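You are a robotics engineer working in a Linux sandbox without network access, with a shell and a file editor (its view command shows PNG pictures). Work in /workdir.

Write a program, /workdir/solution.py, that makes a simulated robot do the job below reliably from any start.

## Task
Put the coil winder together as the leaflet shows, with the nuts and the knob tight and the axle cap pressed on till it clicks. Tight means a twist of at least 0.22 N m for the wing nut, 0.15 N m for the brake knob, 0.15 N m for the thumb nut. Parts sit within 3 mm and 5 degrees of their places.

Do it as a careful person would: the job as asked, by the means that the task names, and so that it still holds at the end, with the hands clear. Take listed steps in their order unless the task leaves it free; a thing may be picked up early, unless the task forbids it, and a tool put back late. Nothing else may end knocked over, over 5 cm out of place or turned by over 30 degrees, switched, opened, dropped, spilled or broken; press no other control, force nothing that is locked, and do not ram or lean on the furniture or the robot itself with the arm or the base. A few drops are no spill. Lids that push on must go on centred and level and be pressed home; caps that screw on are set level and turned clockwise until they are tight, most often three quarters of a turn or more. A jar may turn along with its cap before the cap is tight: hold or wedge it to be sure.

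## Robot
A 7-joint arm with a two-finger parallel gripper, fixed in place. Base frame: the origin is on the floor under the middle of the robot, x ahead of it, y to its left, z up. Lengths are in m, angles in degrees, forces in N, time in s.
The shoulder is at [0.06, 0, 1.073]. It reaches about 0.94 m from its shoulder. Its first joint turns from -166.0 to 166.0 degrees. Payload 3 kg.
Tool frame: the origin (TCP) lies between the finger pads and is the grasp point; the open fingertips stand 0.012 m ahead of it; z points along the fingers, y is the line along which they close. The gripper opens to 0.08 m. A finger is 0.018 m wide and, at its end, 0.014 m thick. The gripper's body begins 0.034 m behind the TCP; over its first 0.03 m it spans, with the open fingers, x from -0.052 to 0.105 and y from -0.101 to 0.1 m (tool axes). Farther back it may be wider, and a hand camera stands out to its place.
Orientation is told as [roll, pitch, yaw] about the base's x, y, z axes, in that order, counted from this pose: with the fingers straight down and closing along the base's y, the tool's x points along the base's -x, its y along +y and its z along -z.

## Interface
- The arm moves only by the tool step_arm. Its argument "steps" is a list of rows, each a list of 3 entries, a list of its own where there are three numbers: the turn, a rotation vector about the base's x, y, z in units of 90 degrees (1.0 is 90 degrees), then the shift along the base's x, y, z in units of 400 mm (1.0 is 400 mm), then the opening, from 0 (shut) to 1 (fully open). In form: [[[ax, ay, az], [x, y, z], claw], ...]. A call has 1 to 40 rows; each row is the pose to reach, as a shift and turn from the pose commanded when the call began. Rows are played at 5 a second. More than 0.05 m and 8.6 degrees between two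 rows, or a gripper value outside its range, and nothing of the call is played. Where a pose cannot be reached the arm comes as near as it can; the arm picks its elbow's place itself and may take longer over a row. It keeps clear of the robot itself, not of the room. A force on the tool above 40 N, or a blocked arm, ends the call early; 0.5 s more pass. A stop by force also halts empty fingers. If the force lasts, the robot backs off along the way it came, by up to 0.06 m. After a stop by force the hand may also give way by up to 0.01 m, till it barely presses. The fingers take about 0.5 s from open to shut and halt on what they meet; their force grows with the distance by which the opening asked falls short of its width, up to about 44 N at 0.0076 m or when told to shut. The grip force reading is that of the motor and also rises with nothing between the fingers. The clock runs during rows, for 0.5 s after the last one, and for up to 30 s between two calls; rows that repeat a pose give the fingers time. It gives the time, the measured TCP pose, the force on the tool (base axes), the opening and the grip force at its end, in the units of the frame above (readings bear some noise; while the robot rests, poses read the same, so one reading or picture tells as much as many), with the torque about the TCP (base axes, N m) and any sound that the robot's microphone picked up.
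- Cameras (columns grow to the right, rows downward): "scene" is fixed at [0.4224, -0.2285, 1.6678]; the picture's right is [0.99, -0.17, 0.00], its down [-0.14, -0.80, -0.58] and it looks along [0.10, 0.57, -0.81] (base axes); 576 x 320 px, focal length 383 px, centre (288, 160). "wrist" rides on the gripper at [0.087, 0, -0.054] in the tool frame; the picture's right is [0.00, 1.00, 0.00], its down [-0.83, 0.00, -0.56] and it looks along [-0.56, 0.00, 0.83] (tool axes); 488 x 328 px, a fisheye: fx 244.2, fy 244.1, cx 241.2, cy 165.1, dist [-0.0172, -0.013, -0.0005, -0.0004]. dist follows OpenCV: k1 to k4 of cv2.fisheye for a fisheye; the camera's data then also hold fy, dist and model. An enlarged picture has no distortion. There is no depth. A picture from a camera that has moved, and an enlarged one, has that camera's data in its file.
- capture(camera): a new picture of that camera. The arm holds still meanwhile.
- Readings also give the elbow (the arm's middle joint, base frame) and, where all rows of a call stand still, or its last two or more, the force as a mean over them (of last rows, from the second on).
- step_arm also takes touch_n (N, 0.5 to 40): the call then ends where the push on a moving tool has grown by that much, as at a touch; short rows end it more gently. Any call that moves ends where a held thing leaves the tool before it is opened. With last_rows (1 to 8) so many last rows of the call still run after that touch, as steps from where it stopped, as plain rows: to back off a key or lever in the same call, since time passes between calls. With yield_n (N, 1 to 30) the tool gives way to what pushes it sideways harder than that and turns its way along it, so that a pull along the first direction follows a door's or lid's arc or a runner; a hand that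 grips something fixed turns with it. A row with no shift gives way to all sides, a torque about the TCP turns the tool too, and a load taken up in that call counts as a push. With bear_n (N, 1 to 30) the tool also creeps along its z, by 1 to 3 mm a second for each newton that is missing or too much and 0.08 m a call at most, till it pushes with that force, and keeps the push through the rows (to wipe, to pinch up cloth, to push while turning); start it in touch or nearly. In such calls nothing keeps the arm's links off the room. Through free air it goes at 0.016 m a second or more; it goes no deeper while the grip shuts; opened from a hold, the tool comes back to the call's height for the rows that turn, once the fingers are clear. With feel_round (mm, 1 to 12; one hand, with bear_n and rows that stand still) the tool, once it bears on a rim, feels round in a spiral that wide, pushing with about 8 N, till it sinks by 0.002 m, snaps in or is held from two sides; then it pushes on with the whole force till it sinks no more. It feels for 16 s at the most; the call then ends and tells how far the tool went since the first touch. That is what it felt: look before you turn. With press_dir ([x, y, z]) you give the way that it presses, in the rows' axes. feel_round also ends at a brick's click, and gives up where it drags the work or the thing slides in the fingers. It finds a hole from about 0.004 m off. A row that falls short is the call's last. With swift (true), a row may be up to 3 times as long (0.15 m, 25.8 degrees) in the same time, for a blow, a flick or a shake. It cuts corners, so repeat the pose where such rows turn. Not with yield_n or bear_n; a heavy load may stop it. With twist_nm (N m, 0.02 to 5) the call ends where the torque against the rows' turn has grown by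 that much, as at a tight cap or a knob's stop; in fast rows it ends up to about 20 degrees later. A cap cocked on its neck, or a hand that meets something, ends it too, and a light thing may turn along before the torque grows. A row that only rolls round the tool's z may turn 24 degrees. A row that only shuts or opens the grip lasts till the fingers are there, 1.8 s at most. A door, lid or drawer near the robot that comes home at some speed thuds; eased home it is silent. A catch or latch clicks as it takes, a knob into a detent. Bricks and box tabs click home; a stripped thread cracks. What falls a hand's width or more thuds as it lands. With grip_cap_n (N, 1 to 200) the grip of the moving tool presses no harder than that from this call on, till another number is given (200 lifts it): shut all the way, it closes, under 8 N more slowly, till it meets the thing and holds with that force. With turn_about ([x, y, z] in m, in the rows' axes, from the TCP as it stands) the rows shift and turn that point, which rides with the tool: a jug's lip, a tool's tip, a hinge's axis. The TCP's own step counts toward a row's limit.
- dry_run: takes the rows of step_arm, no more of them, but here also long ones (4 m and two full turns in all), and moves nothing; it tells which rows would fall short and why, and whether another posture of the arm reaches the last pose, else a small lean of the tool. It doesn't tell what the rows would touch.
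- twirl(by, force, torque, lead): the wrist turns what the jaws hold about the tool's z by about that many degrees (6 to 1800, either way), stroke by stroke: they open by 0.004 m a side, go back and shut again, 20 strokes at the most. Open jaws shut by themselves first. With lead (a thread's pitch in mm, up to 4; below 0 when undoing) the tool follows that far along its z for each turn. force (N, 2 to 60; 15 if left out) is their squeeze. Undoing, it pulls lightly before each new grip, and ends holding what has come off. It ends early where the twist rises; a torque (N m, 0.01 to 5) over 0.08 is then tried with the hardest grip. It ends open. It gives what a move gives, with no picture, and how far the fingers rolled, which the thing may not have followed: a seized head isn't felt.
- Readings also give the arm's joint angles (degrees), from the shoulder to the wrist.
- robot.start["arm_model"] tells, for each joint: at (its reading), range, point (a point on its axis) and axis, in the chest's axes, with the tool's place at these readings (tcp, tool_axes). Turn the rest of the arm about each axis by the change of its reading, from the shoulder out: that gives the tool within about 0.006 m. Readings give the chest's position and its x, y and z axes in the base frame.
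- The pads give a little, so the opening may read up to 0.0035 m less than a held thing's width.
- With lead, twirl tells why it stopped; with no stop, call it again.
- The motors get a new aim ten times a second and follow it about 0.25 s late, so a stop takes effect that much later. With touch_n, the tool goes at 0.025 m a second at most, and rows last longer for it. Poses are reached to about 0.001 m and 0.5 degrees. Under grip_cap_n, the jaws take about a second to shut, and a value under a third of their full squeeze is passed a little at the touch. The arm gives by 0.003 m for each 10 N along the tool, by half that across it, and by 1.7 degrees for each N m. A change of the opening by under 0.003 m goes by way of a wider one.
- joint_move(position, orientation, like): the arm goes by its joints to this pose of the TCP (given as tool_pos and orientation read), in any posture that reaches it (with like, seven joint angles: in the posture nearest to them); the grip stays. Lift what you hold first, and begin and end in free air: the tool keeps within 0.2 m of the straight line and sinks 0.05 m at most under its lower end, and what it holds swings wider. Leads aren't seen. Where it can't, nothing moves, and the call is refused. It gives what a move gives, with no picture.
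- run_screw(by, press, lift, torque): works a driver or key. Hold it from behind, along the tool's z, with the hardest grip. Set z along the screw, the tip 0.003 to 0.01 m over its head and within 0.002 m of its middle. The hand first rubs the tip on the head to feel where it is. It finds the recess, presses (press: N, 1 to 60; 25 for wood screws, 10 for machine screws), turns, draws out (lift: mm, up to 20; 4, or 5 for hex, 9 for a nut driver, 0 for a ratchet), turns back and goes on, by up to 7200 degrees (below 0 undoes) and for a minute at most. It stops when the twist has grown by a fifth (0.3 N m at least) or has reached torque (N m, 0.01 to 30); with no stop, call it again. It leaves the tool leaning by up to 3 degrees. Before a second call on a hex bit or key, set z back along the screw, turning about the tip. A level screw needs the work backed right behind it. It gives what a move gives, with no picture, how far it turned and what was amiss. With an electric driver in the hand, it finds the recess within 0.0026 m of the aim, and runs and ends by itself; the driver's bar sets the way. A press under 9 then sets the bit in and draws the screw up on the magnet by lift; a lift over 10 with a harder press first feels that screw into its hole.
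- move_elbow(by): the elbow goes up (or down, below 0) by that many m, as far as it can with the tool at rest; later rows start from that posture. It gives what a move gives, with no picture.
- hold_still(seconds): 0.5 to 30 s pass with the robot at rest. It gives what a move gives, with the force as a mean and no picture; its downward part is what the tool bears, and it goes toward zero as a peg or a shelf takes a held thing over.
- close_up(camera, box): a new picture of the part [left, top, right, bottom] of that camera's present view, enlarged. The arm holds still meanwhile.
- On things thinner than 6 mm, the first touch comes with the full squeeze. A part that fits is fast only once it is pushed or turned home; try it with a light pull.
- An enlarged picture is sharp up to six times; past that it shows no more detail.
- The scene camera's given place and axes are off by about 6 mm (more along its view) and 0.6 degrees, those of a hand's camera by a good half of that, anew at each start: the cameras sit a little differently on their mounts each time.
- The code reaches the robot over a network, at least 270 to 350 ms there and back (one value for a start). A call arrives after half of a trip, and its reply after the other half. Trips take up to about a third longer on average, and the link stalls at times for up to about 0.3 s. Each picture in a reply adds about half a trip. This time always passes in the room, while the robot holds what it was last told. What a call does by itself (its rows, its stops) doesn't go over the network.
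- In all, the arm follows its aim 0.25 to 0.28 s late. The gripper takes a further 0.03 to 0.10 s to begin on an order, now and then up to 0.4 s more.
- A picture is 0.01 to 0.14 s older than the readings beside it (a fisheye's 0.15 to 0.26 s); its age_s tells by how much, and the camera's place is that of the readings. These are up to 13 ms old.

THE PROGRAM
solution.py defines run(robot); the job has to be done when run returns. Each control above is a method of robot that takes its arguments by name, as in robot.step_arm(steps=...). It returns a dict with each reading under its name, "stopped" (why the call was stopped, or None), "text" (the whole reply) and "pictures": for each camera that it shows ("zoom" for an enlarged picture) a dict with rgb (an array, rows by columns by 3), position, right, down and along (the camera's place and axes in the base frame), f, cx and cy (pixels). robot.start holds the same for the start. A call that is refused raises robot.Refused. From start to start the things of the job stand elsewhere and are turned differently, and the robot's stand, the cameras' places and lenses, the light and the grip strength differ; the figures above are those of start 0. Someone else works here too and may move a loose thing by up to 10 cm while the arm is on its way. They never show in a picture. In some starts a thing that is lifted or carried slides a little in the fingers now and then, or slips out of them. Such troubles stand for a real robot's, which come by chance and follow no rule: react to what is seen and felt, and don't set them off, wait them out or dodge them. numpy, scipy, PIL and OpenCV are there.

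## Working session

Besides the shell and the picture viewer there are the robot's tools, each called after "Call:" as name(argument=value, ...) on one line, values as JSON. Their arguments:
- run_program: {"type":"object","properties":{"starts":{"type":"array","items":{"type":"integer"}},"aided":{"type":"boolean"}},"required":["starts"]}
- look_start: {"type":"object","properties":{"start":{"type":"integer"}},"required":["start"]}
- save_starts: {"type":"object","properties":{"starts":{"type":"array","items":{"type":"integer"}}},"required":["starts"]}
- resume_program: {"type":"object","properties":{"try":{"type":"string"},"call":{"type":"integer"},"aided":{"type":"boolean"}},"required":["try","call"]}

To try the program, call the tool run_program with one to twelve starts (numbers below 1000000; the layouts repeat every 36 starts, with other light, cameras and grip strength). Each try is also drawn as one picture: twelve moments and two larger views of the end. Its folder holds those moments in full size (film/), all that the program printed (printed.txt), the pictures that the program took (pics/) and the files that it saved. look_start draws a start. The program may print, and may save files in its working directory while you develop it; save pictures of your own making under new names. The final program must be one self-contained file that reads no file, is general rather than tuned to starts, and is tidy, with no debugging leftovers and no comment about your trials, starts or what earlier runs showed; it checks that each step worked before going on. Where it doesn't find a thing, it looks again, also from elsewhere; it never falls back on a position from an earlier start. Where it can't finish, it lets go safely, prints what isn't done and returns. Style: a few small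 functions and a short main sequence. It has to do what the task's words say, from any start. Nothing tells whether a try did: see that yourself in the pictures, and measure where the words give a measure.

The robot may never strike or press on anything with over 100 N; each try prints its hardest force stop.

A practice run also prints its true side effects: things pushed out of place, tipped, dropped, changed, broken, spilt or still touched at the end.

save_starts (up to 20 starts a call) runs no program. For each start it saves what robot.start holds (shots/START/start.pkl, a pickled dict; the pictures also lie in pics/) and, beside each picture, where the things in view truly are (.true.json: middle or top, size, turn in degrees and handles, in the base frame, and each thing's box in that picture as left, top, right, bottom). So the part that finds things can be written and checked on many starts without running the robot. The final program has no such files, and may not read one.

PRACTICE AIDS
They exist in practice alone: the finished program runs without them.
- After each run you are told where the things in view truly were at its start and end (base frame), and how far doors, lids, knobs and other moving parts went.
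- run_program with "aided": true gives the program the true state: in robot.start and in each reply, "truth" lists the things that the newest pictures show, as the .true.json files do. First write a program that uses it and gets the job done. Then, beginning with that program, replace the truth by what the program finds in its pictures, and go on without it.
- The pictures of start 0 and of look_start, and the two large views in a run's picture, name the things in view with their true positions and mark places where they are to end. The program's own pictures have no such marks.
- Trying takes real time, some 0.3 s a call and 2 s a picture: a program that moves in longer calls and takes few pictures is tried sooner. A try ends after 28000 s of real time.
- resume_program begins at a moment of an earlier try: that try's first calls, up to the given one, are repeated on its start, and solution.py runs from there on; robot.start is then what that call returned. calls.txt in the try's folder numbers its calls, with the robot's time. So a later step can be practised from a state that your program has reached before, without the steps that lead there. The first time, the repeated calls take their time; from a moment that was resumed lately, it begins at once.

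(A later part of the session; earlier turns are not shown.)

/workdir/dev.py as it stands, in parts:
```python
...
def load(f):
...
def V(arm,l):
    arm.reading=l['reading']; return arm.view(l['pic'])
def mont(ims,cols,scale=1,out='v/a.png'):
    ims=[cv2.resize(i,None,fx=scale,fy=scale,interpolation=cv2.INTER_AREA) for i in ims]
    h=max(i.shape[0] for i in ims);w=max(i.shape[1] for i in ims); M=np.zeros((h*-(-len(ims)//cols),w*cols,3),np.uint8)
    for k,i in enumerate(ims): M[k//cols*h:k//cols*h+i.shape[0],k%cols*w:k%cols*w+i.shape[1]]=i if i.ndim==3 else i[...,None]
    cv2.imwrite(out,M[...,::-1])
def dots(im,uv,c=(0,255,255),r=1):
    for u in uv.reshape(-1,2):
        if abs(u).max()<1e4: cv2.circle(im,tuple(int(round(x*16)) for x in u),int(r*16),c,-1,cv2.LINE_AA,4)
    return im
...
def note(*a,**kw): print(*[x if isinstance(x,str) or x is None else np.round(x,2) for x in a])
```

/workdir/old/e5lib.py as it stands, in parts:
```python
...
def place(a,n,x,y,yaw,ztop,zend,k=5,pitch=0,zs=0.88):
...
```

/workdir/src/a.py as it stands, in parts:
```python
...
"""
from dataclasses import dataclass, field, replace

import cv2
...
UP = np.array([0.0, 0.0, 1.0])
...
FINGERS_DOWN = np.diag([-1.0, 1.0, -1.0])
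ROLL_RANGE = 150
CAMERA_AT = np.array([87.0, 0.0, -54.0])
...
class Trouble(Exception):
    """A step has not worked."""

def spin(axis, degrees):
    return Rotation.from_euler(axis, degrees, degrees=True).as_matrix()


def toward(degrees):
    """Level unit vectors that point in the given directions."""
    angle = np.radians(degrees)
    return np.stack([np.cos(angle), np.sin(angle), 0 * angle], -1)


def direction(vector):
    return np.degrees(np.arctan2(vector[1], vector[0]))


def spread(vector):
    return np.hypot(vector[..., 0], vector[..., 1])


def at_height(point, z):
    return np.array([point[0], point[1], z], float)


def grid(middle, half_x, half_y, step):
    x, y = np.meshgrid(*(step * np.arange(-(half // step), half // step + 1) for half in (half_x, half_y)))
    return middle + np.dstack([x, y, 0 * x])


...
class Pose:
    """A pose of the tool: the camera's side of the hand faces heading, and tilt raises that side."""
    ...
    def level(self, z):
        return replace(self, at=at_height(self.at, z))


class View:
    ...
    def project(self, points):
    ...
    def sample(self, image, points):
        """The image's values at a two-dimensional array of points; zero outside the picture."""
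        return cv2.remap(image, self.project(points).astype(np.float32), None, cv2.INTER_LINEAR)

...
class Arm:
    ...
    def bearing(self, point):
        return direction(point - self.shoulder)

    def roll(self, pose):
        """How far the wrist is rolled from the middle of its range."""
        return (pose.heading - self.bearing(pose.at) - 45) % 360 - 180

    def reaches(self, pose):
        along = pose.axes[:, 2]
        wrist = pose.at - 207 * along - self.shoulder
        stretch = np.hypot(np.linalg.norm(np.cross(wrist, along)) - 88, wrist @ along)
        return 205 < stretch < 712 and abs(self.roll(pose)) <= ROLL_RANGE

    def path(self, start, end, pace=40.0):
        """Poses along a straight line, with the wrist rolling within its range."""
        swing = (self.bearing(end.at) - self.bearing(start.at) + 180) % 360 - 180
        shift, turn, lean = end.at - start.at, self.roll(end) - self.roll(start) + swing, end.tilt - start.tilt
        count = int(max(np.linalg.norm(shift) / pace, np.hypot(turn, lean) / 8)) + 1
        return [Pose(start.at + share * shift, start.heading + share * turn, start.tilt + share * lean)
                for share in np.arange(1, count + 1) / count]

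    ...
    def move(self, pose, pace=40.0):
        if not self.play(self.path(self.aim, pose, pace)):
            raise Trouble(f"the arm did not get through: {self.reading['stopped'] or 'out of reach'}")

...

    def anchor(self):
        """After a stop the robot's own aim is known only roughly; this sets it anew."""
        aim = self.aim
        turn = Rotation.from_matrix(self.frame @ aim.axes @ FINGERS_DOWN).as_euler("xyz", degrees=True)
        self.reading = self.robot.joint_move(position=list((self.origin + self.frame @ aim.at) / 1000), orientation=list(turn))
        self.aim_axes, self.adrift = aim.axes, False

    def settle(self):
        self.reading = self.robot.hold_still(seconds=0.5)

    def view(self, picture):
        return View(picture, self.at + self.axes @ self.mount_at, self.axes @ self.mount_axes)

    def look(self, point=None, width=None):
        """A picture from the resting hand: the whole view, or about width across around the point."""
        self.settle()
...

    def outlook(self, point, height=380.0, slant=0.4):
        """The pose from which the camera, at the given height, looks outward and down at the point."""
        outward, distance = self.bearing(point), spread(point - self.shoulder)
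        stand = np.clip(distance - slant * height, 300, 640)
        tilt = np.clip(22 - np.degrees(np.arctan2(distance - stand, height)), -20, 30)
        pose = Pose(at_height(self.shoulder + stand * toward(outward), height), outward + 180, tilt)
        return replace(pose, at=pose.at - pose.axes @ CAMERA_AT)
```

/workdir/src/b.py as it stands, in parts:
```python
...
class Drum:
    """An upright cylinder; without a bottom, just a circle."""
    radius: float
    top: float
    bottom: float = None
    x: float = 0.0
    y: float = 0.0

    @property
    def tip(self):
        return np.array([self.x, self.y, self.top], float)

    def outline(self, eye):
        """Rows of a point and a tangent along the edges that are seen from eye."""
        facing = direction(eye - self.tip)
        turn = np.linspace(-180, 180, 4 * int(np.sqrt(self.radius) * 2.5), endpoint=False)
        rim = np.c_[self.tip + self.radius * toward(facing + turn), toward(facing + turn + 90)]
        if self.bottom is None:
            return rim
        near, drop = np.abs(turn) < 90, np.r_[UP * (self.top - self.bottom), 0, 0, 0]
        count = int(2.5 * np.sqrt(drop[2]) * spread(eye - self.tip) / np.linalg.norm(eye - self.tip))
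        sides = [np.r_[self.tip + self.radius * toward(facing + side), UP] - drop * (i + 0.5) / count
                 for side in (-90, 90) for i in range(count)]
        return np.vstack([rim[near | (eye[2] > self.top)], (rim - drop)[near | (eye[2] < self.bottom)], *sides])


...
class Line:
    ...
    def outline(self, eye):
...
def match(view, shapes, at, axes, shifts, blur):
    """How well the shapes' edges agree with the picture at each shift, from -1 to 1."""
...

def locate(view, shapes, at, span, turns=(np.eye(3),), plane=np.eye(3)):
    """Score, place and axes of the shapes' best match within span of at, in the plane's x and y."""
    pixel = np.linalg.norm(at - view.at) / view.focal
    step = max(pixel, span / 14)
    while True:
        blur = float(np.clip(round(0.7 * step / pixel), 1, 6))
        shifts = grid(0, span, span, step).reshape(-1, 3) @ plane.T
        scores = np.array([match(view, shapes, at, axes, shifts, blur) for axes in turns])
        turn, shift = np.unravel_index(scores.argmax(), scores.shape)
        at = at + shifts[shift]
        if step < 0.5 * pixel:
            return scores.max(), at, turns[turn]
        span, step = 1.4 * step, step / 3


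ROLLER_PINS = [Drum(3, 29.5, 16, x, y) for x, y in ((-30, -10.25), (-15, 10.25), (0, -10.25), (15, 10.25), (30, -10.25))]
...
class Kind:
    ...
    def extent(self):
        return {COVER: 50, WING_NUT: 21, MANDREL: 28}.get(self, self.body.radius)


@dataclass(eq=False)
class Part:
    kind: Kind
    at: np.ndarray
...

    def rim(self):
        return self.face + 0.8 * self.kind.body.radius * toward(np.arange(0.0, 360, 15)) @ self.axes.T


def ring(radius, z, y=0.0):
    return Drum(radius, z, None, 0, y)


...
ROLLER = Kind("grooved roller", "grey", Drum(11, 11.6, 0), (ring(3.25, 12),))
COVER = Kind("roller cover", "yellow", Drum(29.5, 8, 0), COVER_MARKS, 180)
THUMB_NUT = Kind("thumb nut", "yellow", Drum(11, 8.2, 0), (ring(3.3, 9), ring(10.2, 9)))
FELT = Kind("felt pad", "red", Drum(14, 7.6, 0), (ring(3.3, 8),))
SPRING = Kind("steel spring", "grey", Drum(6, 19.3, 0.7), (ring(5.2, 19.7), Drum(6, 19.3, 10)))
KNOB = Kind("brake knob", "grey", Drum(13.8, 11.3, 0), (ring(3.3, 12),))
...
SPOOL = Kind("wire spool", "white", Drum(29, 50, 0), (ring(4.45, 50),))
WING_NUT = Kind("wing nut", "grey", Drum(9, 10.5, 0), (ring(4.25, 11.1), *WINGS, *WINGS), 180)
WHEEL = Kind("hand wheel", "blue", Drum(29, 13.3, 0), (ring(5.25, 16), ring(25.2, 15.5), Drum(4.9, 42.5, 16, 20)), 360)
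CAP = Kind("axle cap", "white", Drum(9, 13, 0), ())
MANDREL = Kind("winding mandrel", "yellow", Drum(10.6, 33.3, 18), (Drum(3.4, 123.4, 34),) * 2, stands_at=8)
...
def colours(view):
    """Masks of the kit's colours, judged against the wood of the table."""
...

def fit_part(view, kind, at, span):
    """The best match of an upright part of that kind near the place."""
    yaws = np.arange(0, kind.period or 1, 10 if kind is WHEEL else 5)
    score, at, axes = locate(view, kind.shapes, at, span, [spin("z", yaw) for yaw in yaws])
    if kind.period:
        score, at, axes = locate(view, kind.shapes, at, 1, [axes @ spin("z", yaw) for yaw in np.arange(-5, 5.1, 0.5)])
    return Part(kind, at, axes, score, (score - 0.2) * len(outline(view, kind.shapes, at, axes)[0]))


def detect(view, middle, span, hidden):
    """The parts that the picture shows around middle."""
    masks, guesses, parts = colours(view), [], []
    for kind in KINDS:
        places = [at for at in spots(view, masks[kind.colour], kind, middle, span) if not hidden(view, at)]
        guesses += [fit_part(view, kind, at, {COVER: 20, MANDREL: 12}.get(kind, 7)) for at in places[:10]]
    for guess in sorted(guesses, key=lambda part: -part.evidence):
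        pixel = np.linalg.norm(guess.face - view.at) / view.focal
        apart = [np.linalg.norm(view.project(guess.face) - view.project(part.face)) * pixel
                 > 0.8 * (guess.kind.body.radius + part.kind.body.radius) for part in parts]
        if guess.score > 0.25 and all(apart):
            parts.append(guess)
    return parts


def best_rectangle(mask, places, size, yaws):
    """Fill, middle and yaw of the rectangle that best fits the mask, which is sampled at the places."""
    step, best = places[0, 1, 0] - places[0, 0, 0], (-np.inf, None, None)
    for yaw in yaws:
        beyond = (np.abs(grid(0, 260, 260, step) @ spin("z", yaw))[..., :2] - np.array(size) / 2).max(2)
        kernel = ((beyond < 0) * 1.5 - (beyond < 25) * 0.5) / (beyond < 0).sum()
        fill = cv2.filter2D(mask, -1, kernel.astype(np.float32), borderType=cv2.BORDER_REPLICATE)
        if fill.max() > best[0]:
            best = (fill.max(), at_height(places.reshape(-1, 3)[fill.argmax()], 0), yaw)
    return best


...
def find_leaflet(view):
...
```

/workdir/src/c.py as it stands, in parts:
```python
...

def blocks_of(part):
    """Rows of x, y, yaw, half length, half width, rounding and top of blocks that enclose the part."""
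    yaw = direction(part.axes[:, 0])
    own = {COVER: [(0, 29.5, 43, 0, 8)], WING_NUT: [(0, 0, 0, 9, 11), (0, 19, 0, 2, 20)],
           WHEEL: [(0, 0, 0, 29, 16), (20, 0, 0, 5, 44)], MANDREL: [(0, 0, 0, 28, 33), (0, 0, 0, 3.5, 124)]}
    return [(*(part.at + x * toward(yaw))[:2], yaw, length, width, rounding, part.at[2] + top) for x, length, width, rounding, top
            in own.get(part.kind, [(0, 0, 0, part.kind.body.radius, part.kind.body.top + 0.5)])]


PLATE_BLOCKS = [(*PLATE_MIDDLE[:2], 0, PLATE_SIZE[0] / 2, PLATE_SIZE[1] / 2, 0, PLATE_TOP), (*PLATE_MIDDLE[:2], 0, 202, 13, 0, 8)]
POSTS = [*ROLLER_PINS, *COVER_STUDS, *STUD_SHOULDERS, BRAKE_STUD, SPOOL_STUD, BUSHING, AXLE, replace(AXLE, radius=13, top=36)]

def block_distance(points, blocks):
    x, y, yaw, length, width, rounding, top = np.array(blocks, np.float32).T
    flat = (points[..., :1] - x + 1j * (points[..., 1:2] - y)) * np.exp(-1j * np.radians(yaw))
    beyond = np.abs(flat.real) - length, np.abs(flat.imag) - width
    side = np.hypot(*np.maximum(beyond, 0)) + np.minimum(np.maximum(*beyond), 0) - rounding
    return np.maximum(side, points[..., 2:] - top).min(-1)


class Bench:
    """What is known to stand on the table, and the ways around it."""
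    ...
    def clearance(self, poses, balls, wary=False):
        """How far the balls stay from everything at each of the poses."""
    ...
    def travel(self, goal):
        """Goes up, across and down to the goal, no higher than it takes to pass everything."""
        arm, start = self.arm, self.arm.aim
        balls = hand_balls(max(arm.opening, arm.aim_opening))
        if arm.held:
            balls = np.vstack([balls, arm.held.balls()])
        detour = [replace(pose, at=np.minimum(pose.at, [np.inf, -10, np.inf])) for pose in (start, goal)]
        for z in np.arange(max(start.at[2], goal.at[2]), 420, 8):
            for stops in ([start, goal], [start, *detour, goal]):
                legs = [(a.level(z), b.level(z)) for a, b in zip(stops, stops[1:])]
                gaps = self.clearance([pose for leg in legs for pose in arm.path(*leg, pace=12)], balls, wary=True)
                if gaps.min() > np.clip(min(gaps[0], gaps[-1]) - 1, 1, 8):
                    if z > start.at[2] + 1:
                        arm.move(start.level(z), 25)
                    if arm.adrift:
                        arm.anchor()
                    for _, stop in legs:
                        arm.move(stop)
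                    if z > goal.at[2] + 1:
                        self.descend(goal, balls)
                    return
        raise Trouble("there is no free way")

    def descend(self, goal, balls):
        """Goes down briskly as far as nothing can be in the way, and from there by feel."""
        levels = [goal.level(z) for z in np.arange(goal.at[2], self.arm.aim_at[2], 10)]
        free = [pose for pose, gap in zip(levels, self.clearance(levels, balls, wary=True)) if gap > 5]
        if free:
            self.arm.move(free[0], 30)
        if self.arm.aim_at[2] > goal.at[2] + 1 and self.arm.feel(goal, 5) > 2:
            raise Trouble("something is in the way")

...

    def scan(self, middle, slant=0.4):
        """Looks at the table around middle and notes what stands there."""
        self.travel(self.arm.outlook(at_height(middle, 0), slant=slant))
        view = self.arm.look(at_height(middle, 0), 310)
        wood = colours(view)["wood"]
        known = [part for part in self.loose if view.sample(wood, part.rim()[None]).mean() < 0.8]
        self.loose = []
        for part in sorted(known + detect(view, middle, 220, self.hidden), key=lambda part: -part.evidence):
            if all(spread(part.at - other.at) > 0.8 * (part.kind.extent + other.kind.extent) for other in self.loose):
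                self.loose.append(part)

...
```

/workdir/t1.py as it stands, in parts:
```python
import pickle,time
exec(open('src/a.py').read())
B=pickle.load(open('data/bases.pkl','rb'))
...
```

```bash
cd /workdir && cp -r src old/src016 && python3 - <<'E'
s=open('src/a.py').read()
s=s.replace("from dataclasses import dataclass, field, replace\n","from dataclasses import dataclass, replace\nfrom itertools import product\n")
s=s.replace('''    def reaches(self, pose):
        along = pose.axes[:, 2]
        wrist = pose.at - 207 * along - self.shoulder
        stretch = np.hypot(np.linalg.norm(np.cross(wrist, along)) - 88, wrist @ along)
        return 205 < stretch < 712 and abs(self.roll(pose)) <= ROLL_RANGE
''','''    def reaches(self, pose, leeway=0):
        along = pose.axes[:, 2]
        wrist = pose.at - 207 * along - self.shoulder
        stretch = np.hypot(np.linalg.norm(wrist - along * (wrist @ along)) - 88, wrist @ along)
        return 205 - leeway < stretch < 712 + leeway and abs(self.roll(pose)) <= ROLL_RANGE + leeway

    def drawn_in(self, pose):
        """The pose brought to the strip in front of the plate's middle, where the hand can turn freely."""
        at = np.clip(pose.at, [-np.inf, -100, 0], [np.inf, -10, np.inf])
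        return replace(pose, at=at - max(spread(at - self.shoulder) - 620, 0) * toward(self.bearing(at)))
''')
a=s.index('    def anchor'); b=s.index('    def settle')
s=s[:a]+'''    def anchor(self):
        """Sets the robot's own aim anew after a stop, and swings a strayed elbow back upright."""
        aim = self.aim
        position = (self.origin + self.frame @ aim.at) / 1000
        turn = Rotation.from_matrix(self.frame @ aim.axes @ FINGERS_DOWN).as_euler("xyz", degrees=True)
        swing = self.reading["joint angles"][2]
        for back in [swing / 4] * 3 if abs(swing) > 60 else [0] * self.adrift:
            like = self.reading["joint angles"] + back * np.array([1.0, 0, -1, 0, 0, 0, 0])
            try:
                self.reading = self.robot.joint_move(position=list(position), orientation=list(turn), like=list(like))
            except self.robot.Refused:
                return
            self.aim_axes, self.adrift = aim.axes, False

'''+s[b:]
a=s.index('    def outlook')
s=s[:a]+'''    def outlook(self, point, aside=0):
        """The pose from which the camera looks outward and down at the point, shifted aside if asked."""
        outward, distance, height = self.bearing(point), spread(point - self.shoulder), 380
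        stand = np.clip(distance - (60 if aside else 150), 300, 640)
        tilt = np.clip(22 - np.degrees(np.arctan2(distance - stand, height)), -20, 30)
        eye = self.shoulder + stand * toward(outward + np.degrees(aside / stand))
        pose = Pose(at_height(eye, height), outward + 180, tilt)
        return replace(pose, at=pose.at - pose.axes @ CAMERA_AT)
'''
open('src/a.py','w').write(s)

s=open('src/b.py').read()
s=s.replace("(ring(5.2, 19.7), Drum(6, 19.3, 10))","(ring(4.5, 19.3), Drum(6, 19.3, 10))")
s=s.replace('''        return {COVER: 50, WING_NUT: 21, MANDREL: 28}.get(self, self.body.radius)
''','''        return {COVER: 50, WING_NUT: 21, MANDREL: 28}.get(self, self.body.radius)

    @property
    def middle(self):
        return UP * (self.body.top + self.body.bottom) / 2
''')
s=s.replace('''    def rim(self):''','''    @property
    def upright(self):
        return self.axes[2, 2] > 0.99

    def rim(self):''')
a=s.index('def fit_part'); b=s.index('def detect')
s=s[:a]+'''def refit(view, part, span):
    """The part moved by up to span, and turned a little, to where it best matches the picture."""
    kind = part.kind
    turns = [spin("z", yaw) @ part.axes for yaw in (np.arange(-5, 5.1, 0.5) if kind.period else [0])]
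    score, at, axes = locate(view, kind.shapes, part.at, span, turns)
    return Part(kind, at, axes, score, (score - 0.2) * len(outline(view, kind.shapes, at, axes)[0]))


def fit_part(view, kind, at, span):
    """The best match of an upright part of that kind near the place."""
    yaws = np.arange(0, kind.period or 1, 10 if kind is WHEEL else 5)
    _, at, axes = locate(view, kind.shapes, at, span, [spin("z", yaw) for yaw in yaws])
    return refit(view, Part(kind, at, axes), 1)


'''+s[b:]
s=s.replace('''def locate(view, shapes, at, span, turns=(np.eye(3),), plane=np.eye(3)):
    """Score, place and axes of the shapes' best match within span of at, in the plane's x and y."""''','''def locate(view, shapes, at, span, turns=(np.eye(3),)):
    """Score, place and axes of the shapes' best match within span of at, at the same height."""''').replace(".reshape(-1, 3) @ plane.T",".reshape(-1, 3)")
a=s.index('def best_rectangle')
s=s[:a]+'''def patchiness(view, kind, places):
    """How much the picture shows a patch of the kind's colour and size at each of the places."""
    mask = colours(view)["grey" if kind is SPOOL else kind.colour]
    size = kind.body.radius * view.focal / view.at[2]
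    patches = cv2.GaussianBlur(mask, (0, 0), 0.5 * size) - 0.8 * cv2.GaussianBlur(mask, (0, 0), 1.5 * size)
    return view.sample(patches, places)


def fit_stray(views, kind, middles):
    """The best match in all the pictures of a part that lies anyhow, with its middle near one of those given."""
    def ranked(middles, turns, blur):
        fits = []
        for axes in turns:
            at = middles[0] - axes @ kind.middle
            scores = np.mean([match(view, kind.shapes, at, axes, middles - middles[0], blur) for view in views], 0)
            fits.append((scores.max(), middles[scores.argmax()], axes))
        return sorted(fits, key=lambda fit: -fit[0])

    def polished(fit):
        for step in (1.5, 1.5, 0.8, 0.8, 0.4):
            turns = [spin("xyz", 4 * step * turn) @ fit[2] for turn in around]
            fit = ranked(fit[1] + step * around, turns, round(step + 0.3))[0]
        return fit

    around = np.array(list(product((0, -1, 1), repeat=3)))
    turns = [spin("ZYZ", (way, lean, yaw - way)) for lean in range(0, 46 if kind in (COVER, WHEEL) else 106, 15)
             for way in np.linspace(0, 360, 1 + int(20 * toward(lean)[1]), endpoint=False) for yaw in range(0, kind.period or 1, 20)]
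    score, middle, axes = max(map(polished, ranked(middles, turns, 3)[:8]), key=lambda fit: fit[0])
    if not kind.period:
        axes = spin("ZY", (direction(axes[:, 2]), np.degrees(np.arccos(min(axes[2, 2], 1)))))
    part = Part(kind, middle - axes @ kind.middle, axes, score, np.inf)
    return replace(part, at=middle - kind.middle, axes=spin("z", direction(axes[:, 0]))) if part.upright else part


'''+s[a:]
open('src/b.py','w').write(s)

s=open('src/c.py').read()
s=s.replace('''    yaw = direction(part.axes[:, 0])
    own =''','''    yaw = direction(part.axes[:, 0])
    if not part.upright:
        middle = part.at + part.axes @ part.kind.middle
        return [(*middle[:2], 0, 0, 0, part.kind.body.radius, summit(part)[2])]
    own =''')
s=s.replace('''def blocks_of(part):''','''def summit(part):
    """The highest point of the part's body, or the middle of its top."""
    uphill = UP - part.axes[:, 2] * part.axes[2, 2]
    return part.face + (0 if part.upright else part.kind.body.radius * uphill / np.linalg.norm(uphill))


def blocks_of(part):''')
s=s.replace('''POSTS = [''','''TILES = [np.array([x, y, 0.0]) for row, y in enumerate((-170, 10, 190)) for x in (-460, -230, 0, 230, 460)[::(-1) ** row]]
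SURE = 0.36
POSTS = [''')
a=s.index('        detour ='); b=s.index('    def descend')
s=s[:a]+'''        routes = [start, goal], [start, arm.drawn_in(start), arm.drawn_in(goal), goal]
        for z, route in product(np.arange(max(start.at[2], goal.at[2]), 420, 8), routes):
            stops = [stop.level(z) for stop in route]
            poses = [pose for leg in zip(stops, stops[1:]) for pose in arm.path(*leg, pace=12)]
            if all(arm.reaches(pose, leeway=5) for pose in poses):
                gaps = self.clearance(poses, balls, wary=True)
                if gaps.min() > np.clip(min(gaps[0], gaps[-1]) - 1, 1, 8):
                    break
        else:
            raise Trouble("there is no free way")
        if z > start.at[2] + 1:
            arm.move(stops[0], 25)
        arm.anchor()
        for stop in stops[1:]:
            arm.move(stop)
        if z > goal.at[2] + 1:
            self.descend(goal, balls)

'''+s[b:]
a=s.index('    def scan')
s=s[:a]+'''    def forget(self, part):
        self.loose = [other for other in self.loose if other is not part]

    def enter(self, parts):
        """Adds the parts to the loose ones; of two at one place, the better seen one stays."""
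        parts, self.loose = sorted(self.loose + parts, key=lambda part: -part.evidence), []
        for part in parts:
            size = part.kind.body.radius if part.score > SURE else part.kind.extent
            if all(block_distance(part.at + UP, blocks_of(other)) > 0.5 * size or other.evidence == np.inf and part.score > 0.45
                   for other in self.loose):
                self.loose.append(part)

    def scan(self, middle, aside=0):
        """Looks at the table around middle and notes what stands there."""
        self.travel(self.arm.outlook(at_height(middle, 0), aside))
        view = self.arm.look(at_height(middle, 0), 310)
        wood = colours(view)["wood"]
        self.loose = [part for part in self.loose if view.sample(wood, part.rim()[None]).mean() < 0.8]
        self.enter(detect(view, middle, 220, self.hidden))
        return view

    def stray(self, views, kind, middle):
        """The best guess at an unknown part of that kind around middle, on whatever it has fallen."""
        places = np.vstack([grid(at_height(middle, z), 150, 150, 3) for z in range(4, 100, 3)])
        patches = np.min([patchiness(view, kind, places) for view in views], 0).ravel()
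        places = places.reshape(-1, 3)[np.argsort(-patches)[:20000]]
        known = [block for part in self.loose + self.fitted if part.score > SURE for block in blocks_of(part)]
        free = np.minimum(block_distance(places, known + PLATE_BLOCKS), self.leaflet.distance(places)) > 2
        borne = np.minimum(block_distance(places, self.blocks()), places[:, 2]) < kind.body.radius + 3
        return fit_stray(views, kind, places[free & borne][:1000])

    def find(self, kind, count):
        """A loose part of that kind. While fewer than count are known, it looks on from the hand's place outward."""
        def stock(score):
            return [part for part in self.loose if part.kind is kind and part.score > score]

        here = self.arm.at
        for middle in [here, *sorted(TILES, key=lambda tile: spread(tile - here))]:
            views = [self.scan(middle, aside) for aside in (0, -150, 150) if len(stock(SURE)) < count]
            if len(stock(SURE)) >= count:
                break
            stray = self.stray(views, kind, middle)
            note("stray", kind.name, stray.score, stray.at, stray.axes[:, 2], at=stray.at, axes=stray.axes, kind=kind)  #DEV
            if stray.score > SURE:
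                self.enter([stray])
        if not stock(0):
            raise Missing(f"a {kind.name} is nowhere to be seen")
        return stock(0)[0]

    def ease(self, places):
        """How easily a part can be taken at each of the places on the table; zero at best."""
        blocks, reach = self.blocks(), spread(places - self.arm.shoulder)
        wants = [block_distance(places - 200 * UP, blocks) - 70, 740 - reach, reach - 380,
                 0.5 * (block_distance(places, [block for block in blocks if block[6] > 100]) - 125),
                 0.5 * (self.leaflet.distance(places + 60 * UP) - 130)]
        return np.minimum(wants, 0).sum(0)

    def free_spot(self, near):
        """A roomy place on the table by the plate, well within reach."""
        places = grid(np.array([0.0, -70, 0]), 340, 130, 10).reshape(-1, 3)
        return places[np.argmax(self.ease(places) - 0.02 * spread(places - near))]
'''
open('src/c.py','w').write(s)
s=open('src/a.py').read()
s=s.replace('''def spin(''','''class Missing(Exception):
    """Something that the job needs cannot be found."""


def spin(''',1)
open('src/a.py','w').write(s)
E
cat > /tmp/q.py <<'E'
exec(open('dev.py').read())
arm,L=load('runs/016_start2/log.pkl')
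lf=find_leaflet(V(arm,[l for l in L if l['name']=='capture'][-1])); b=Bench(arm,lf)
b.fitted=[Part(ROLLER,at_height(p.tip,16),np.eye(3),.6) for p in ROLLER_PINS[:3]]
vs=[]
for l in L[190:420]:
    if 'pic' in l and 'scan' in l['stack']:
        v=V(arm,l); d=v.axes@np.r_[(244-v.centre)/v.focal,1]; mid=v.at-d*v.at[2]/d[2]
        u=v.project(np.array([-20,10,20.]))
        if abs(u-244).max()<190: print(l['i'],mid.round(),v.at.round()); vs.append(v)
vs=vs[:3]; ims=[v.rgb.copy() for v in vs]
for k in range(3):
    t0=time.time(); p=b.stray(vs,ROLLER,np.array([-15.,0,0])); print(p.score,p.at,p.axes[:,2],time.time()-t0); b.loose.append(p)
    for v,im in zip(vs,ims): dots(im,v.project(outline(v,ROLLER.shapes,p.at,p.axes)[0]),[(0,255,255),(255,255,0),(255,0,0)][k],.6)
for kind in (SPRING,CAP,KNOB,THUMB_NUT,WING_NUT):
    t0=time.time(); p=b.stray(vs,kind,np.array([-15.,0,0])); print(kind.name,p.score,p.at,p.axes[:,2],time.time()-t0)
mont([im[120:370,120:370] for im in ims],3,2)
E
python3 /tmp/q.py
```

```text
218 [  5. -12.   0.] [ 10. -26. 378.]
277 [  5. -11.   0.] [  67. -242.  379.]
332 [  4. -13.   0.] [ 11. -24. 380.]
391 [  6. -12.   0.] [  65. -243.  381.]
0.6683919668317028 [ 71.85 -41.32  15.18] [-0.16  0.02  0.99] 2.609687328338623
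0.603114486661848 [ 29.21 -16.51  23.69] [ 0.46 -0.7   0.54] 2.6854076385498047
0.46228900390001293 [ 69.98 -41.04  26.49] [-0.17  0.02  0.99] 2.3738601207733154
steel spring 0.49954149797748876 [  0.  -33.8   9. ] [0. 0. 1.] 4.1032774448394775
axle cap 0.43916067875222736 [-14.58  14.56  22.13] [ 0.04 -0.62  0.78] 2.055245876312256
brake knob 0.2571024787819515 [-31.    -2.7   25.63] [-0.02 -0.65  0.76] 2.654543399810791
thumb nut 0.5832396402527246 [ -74.6 -121.5   -1.2] [ 0. -0.  1.] 2.943387269973755
wing nut 0.23832626331010295 [ 0.75 -6.36 26.29] [ 0.22 -0.71  0.67] 21.99171757698059
```

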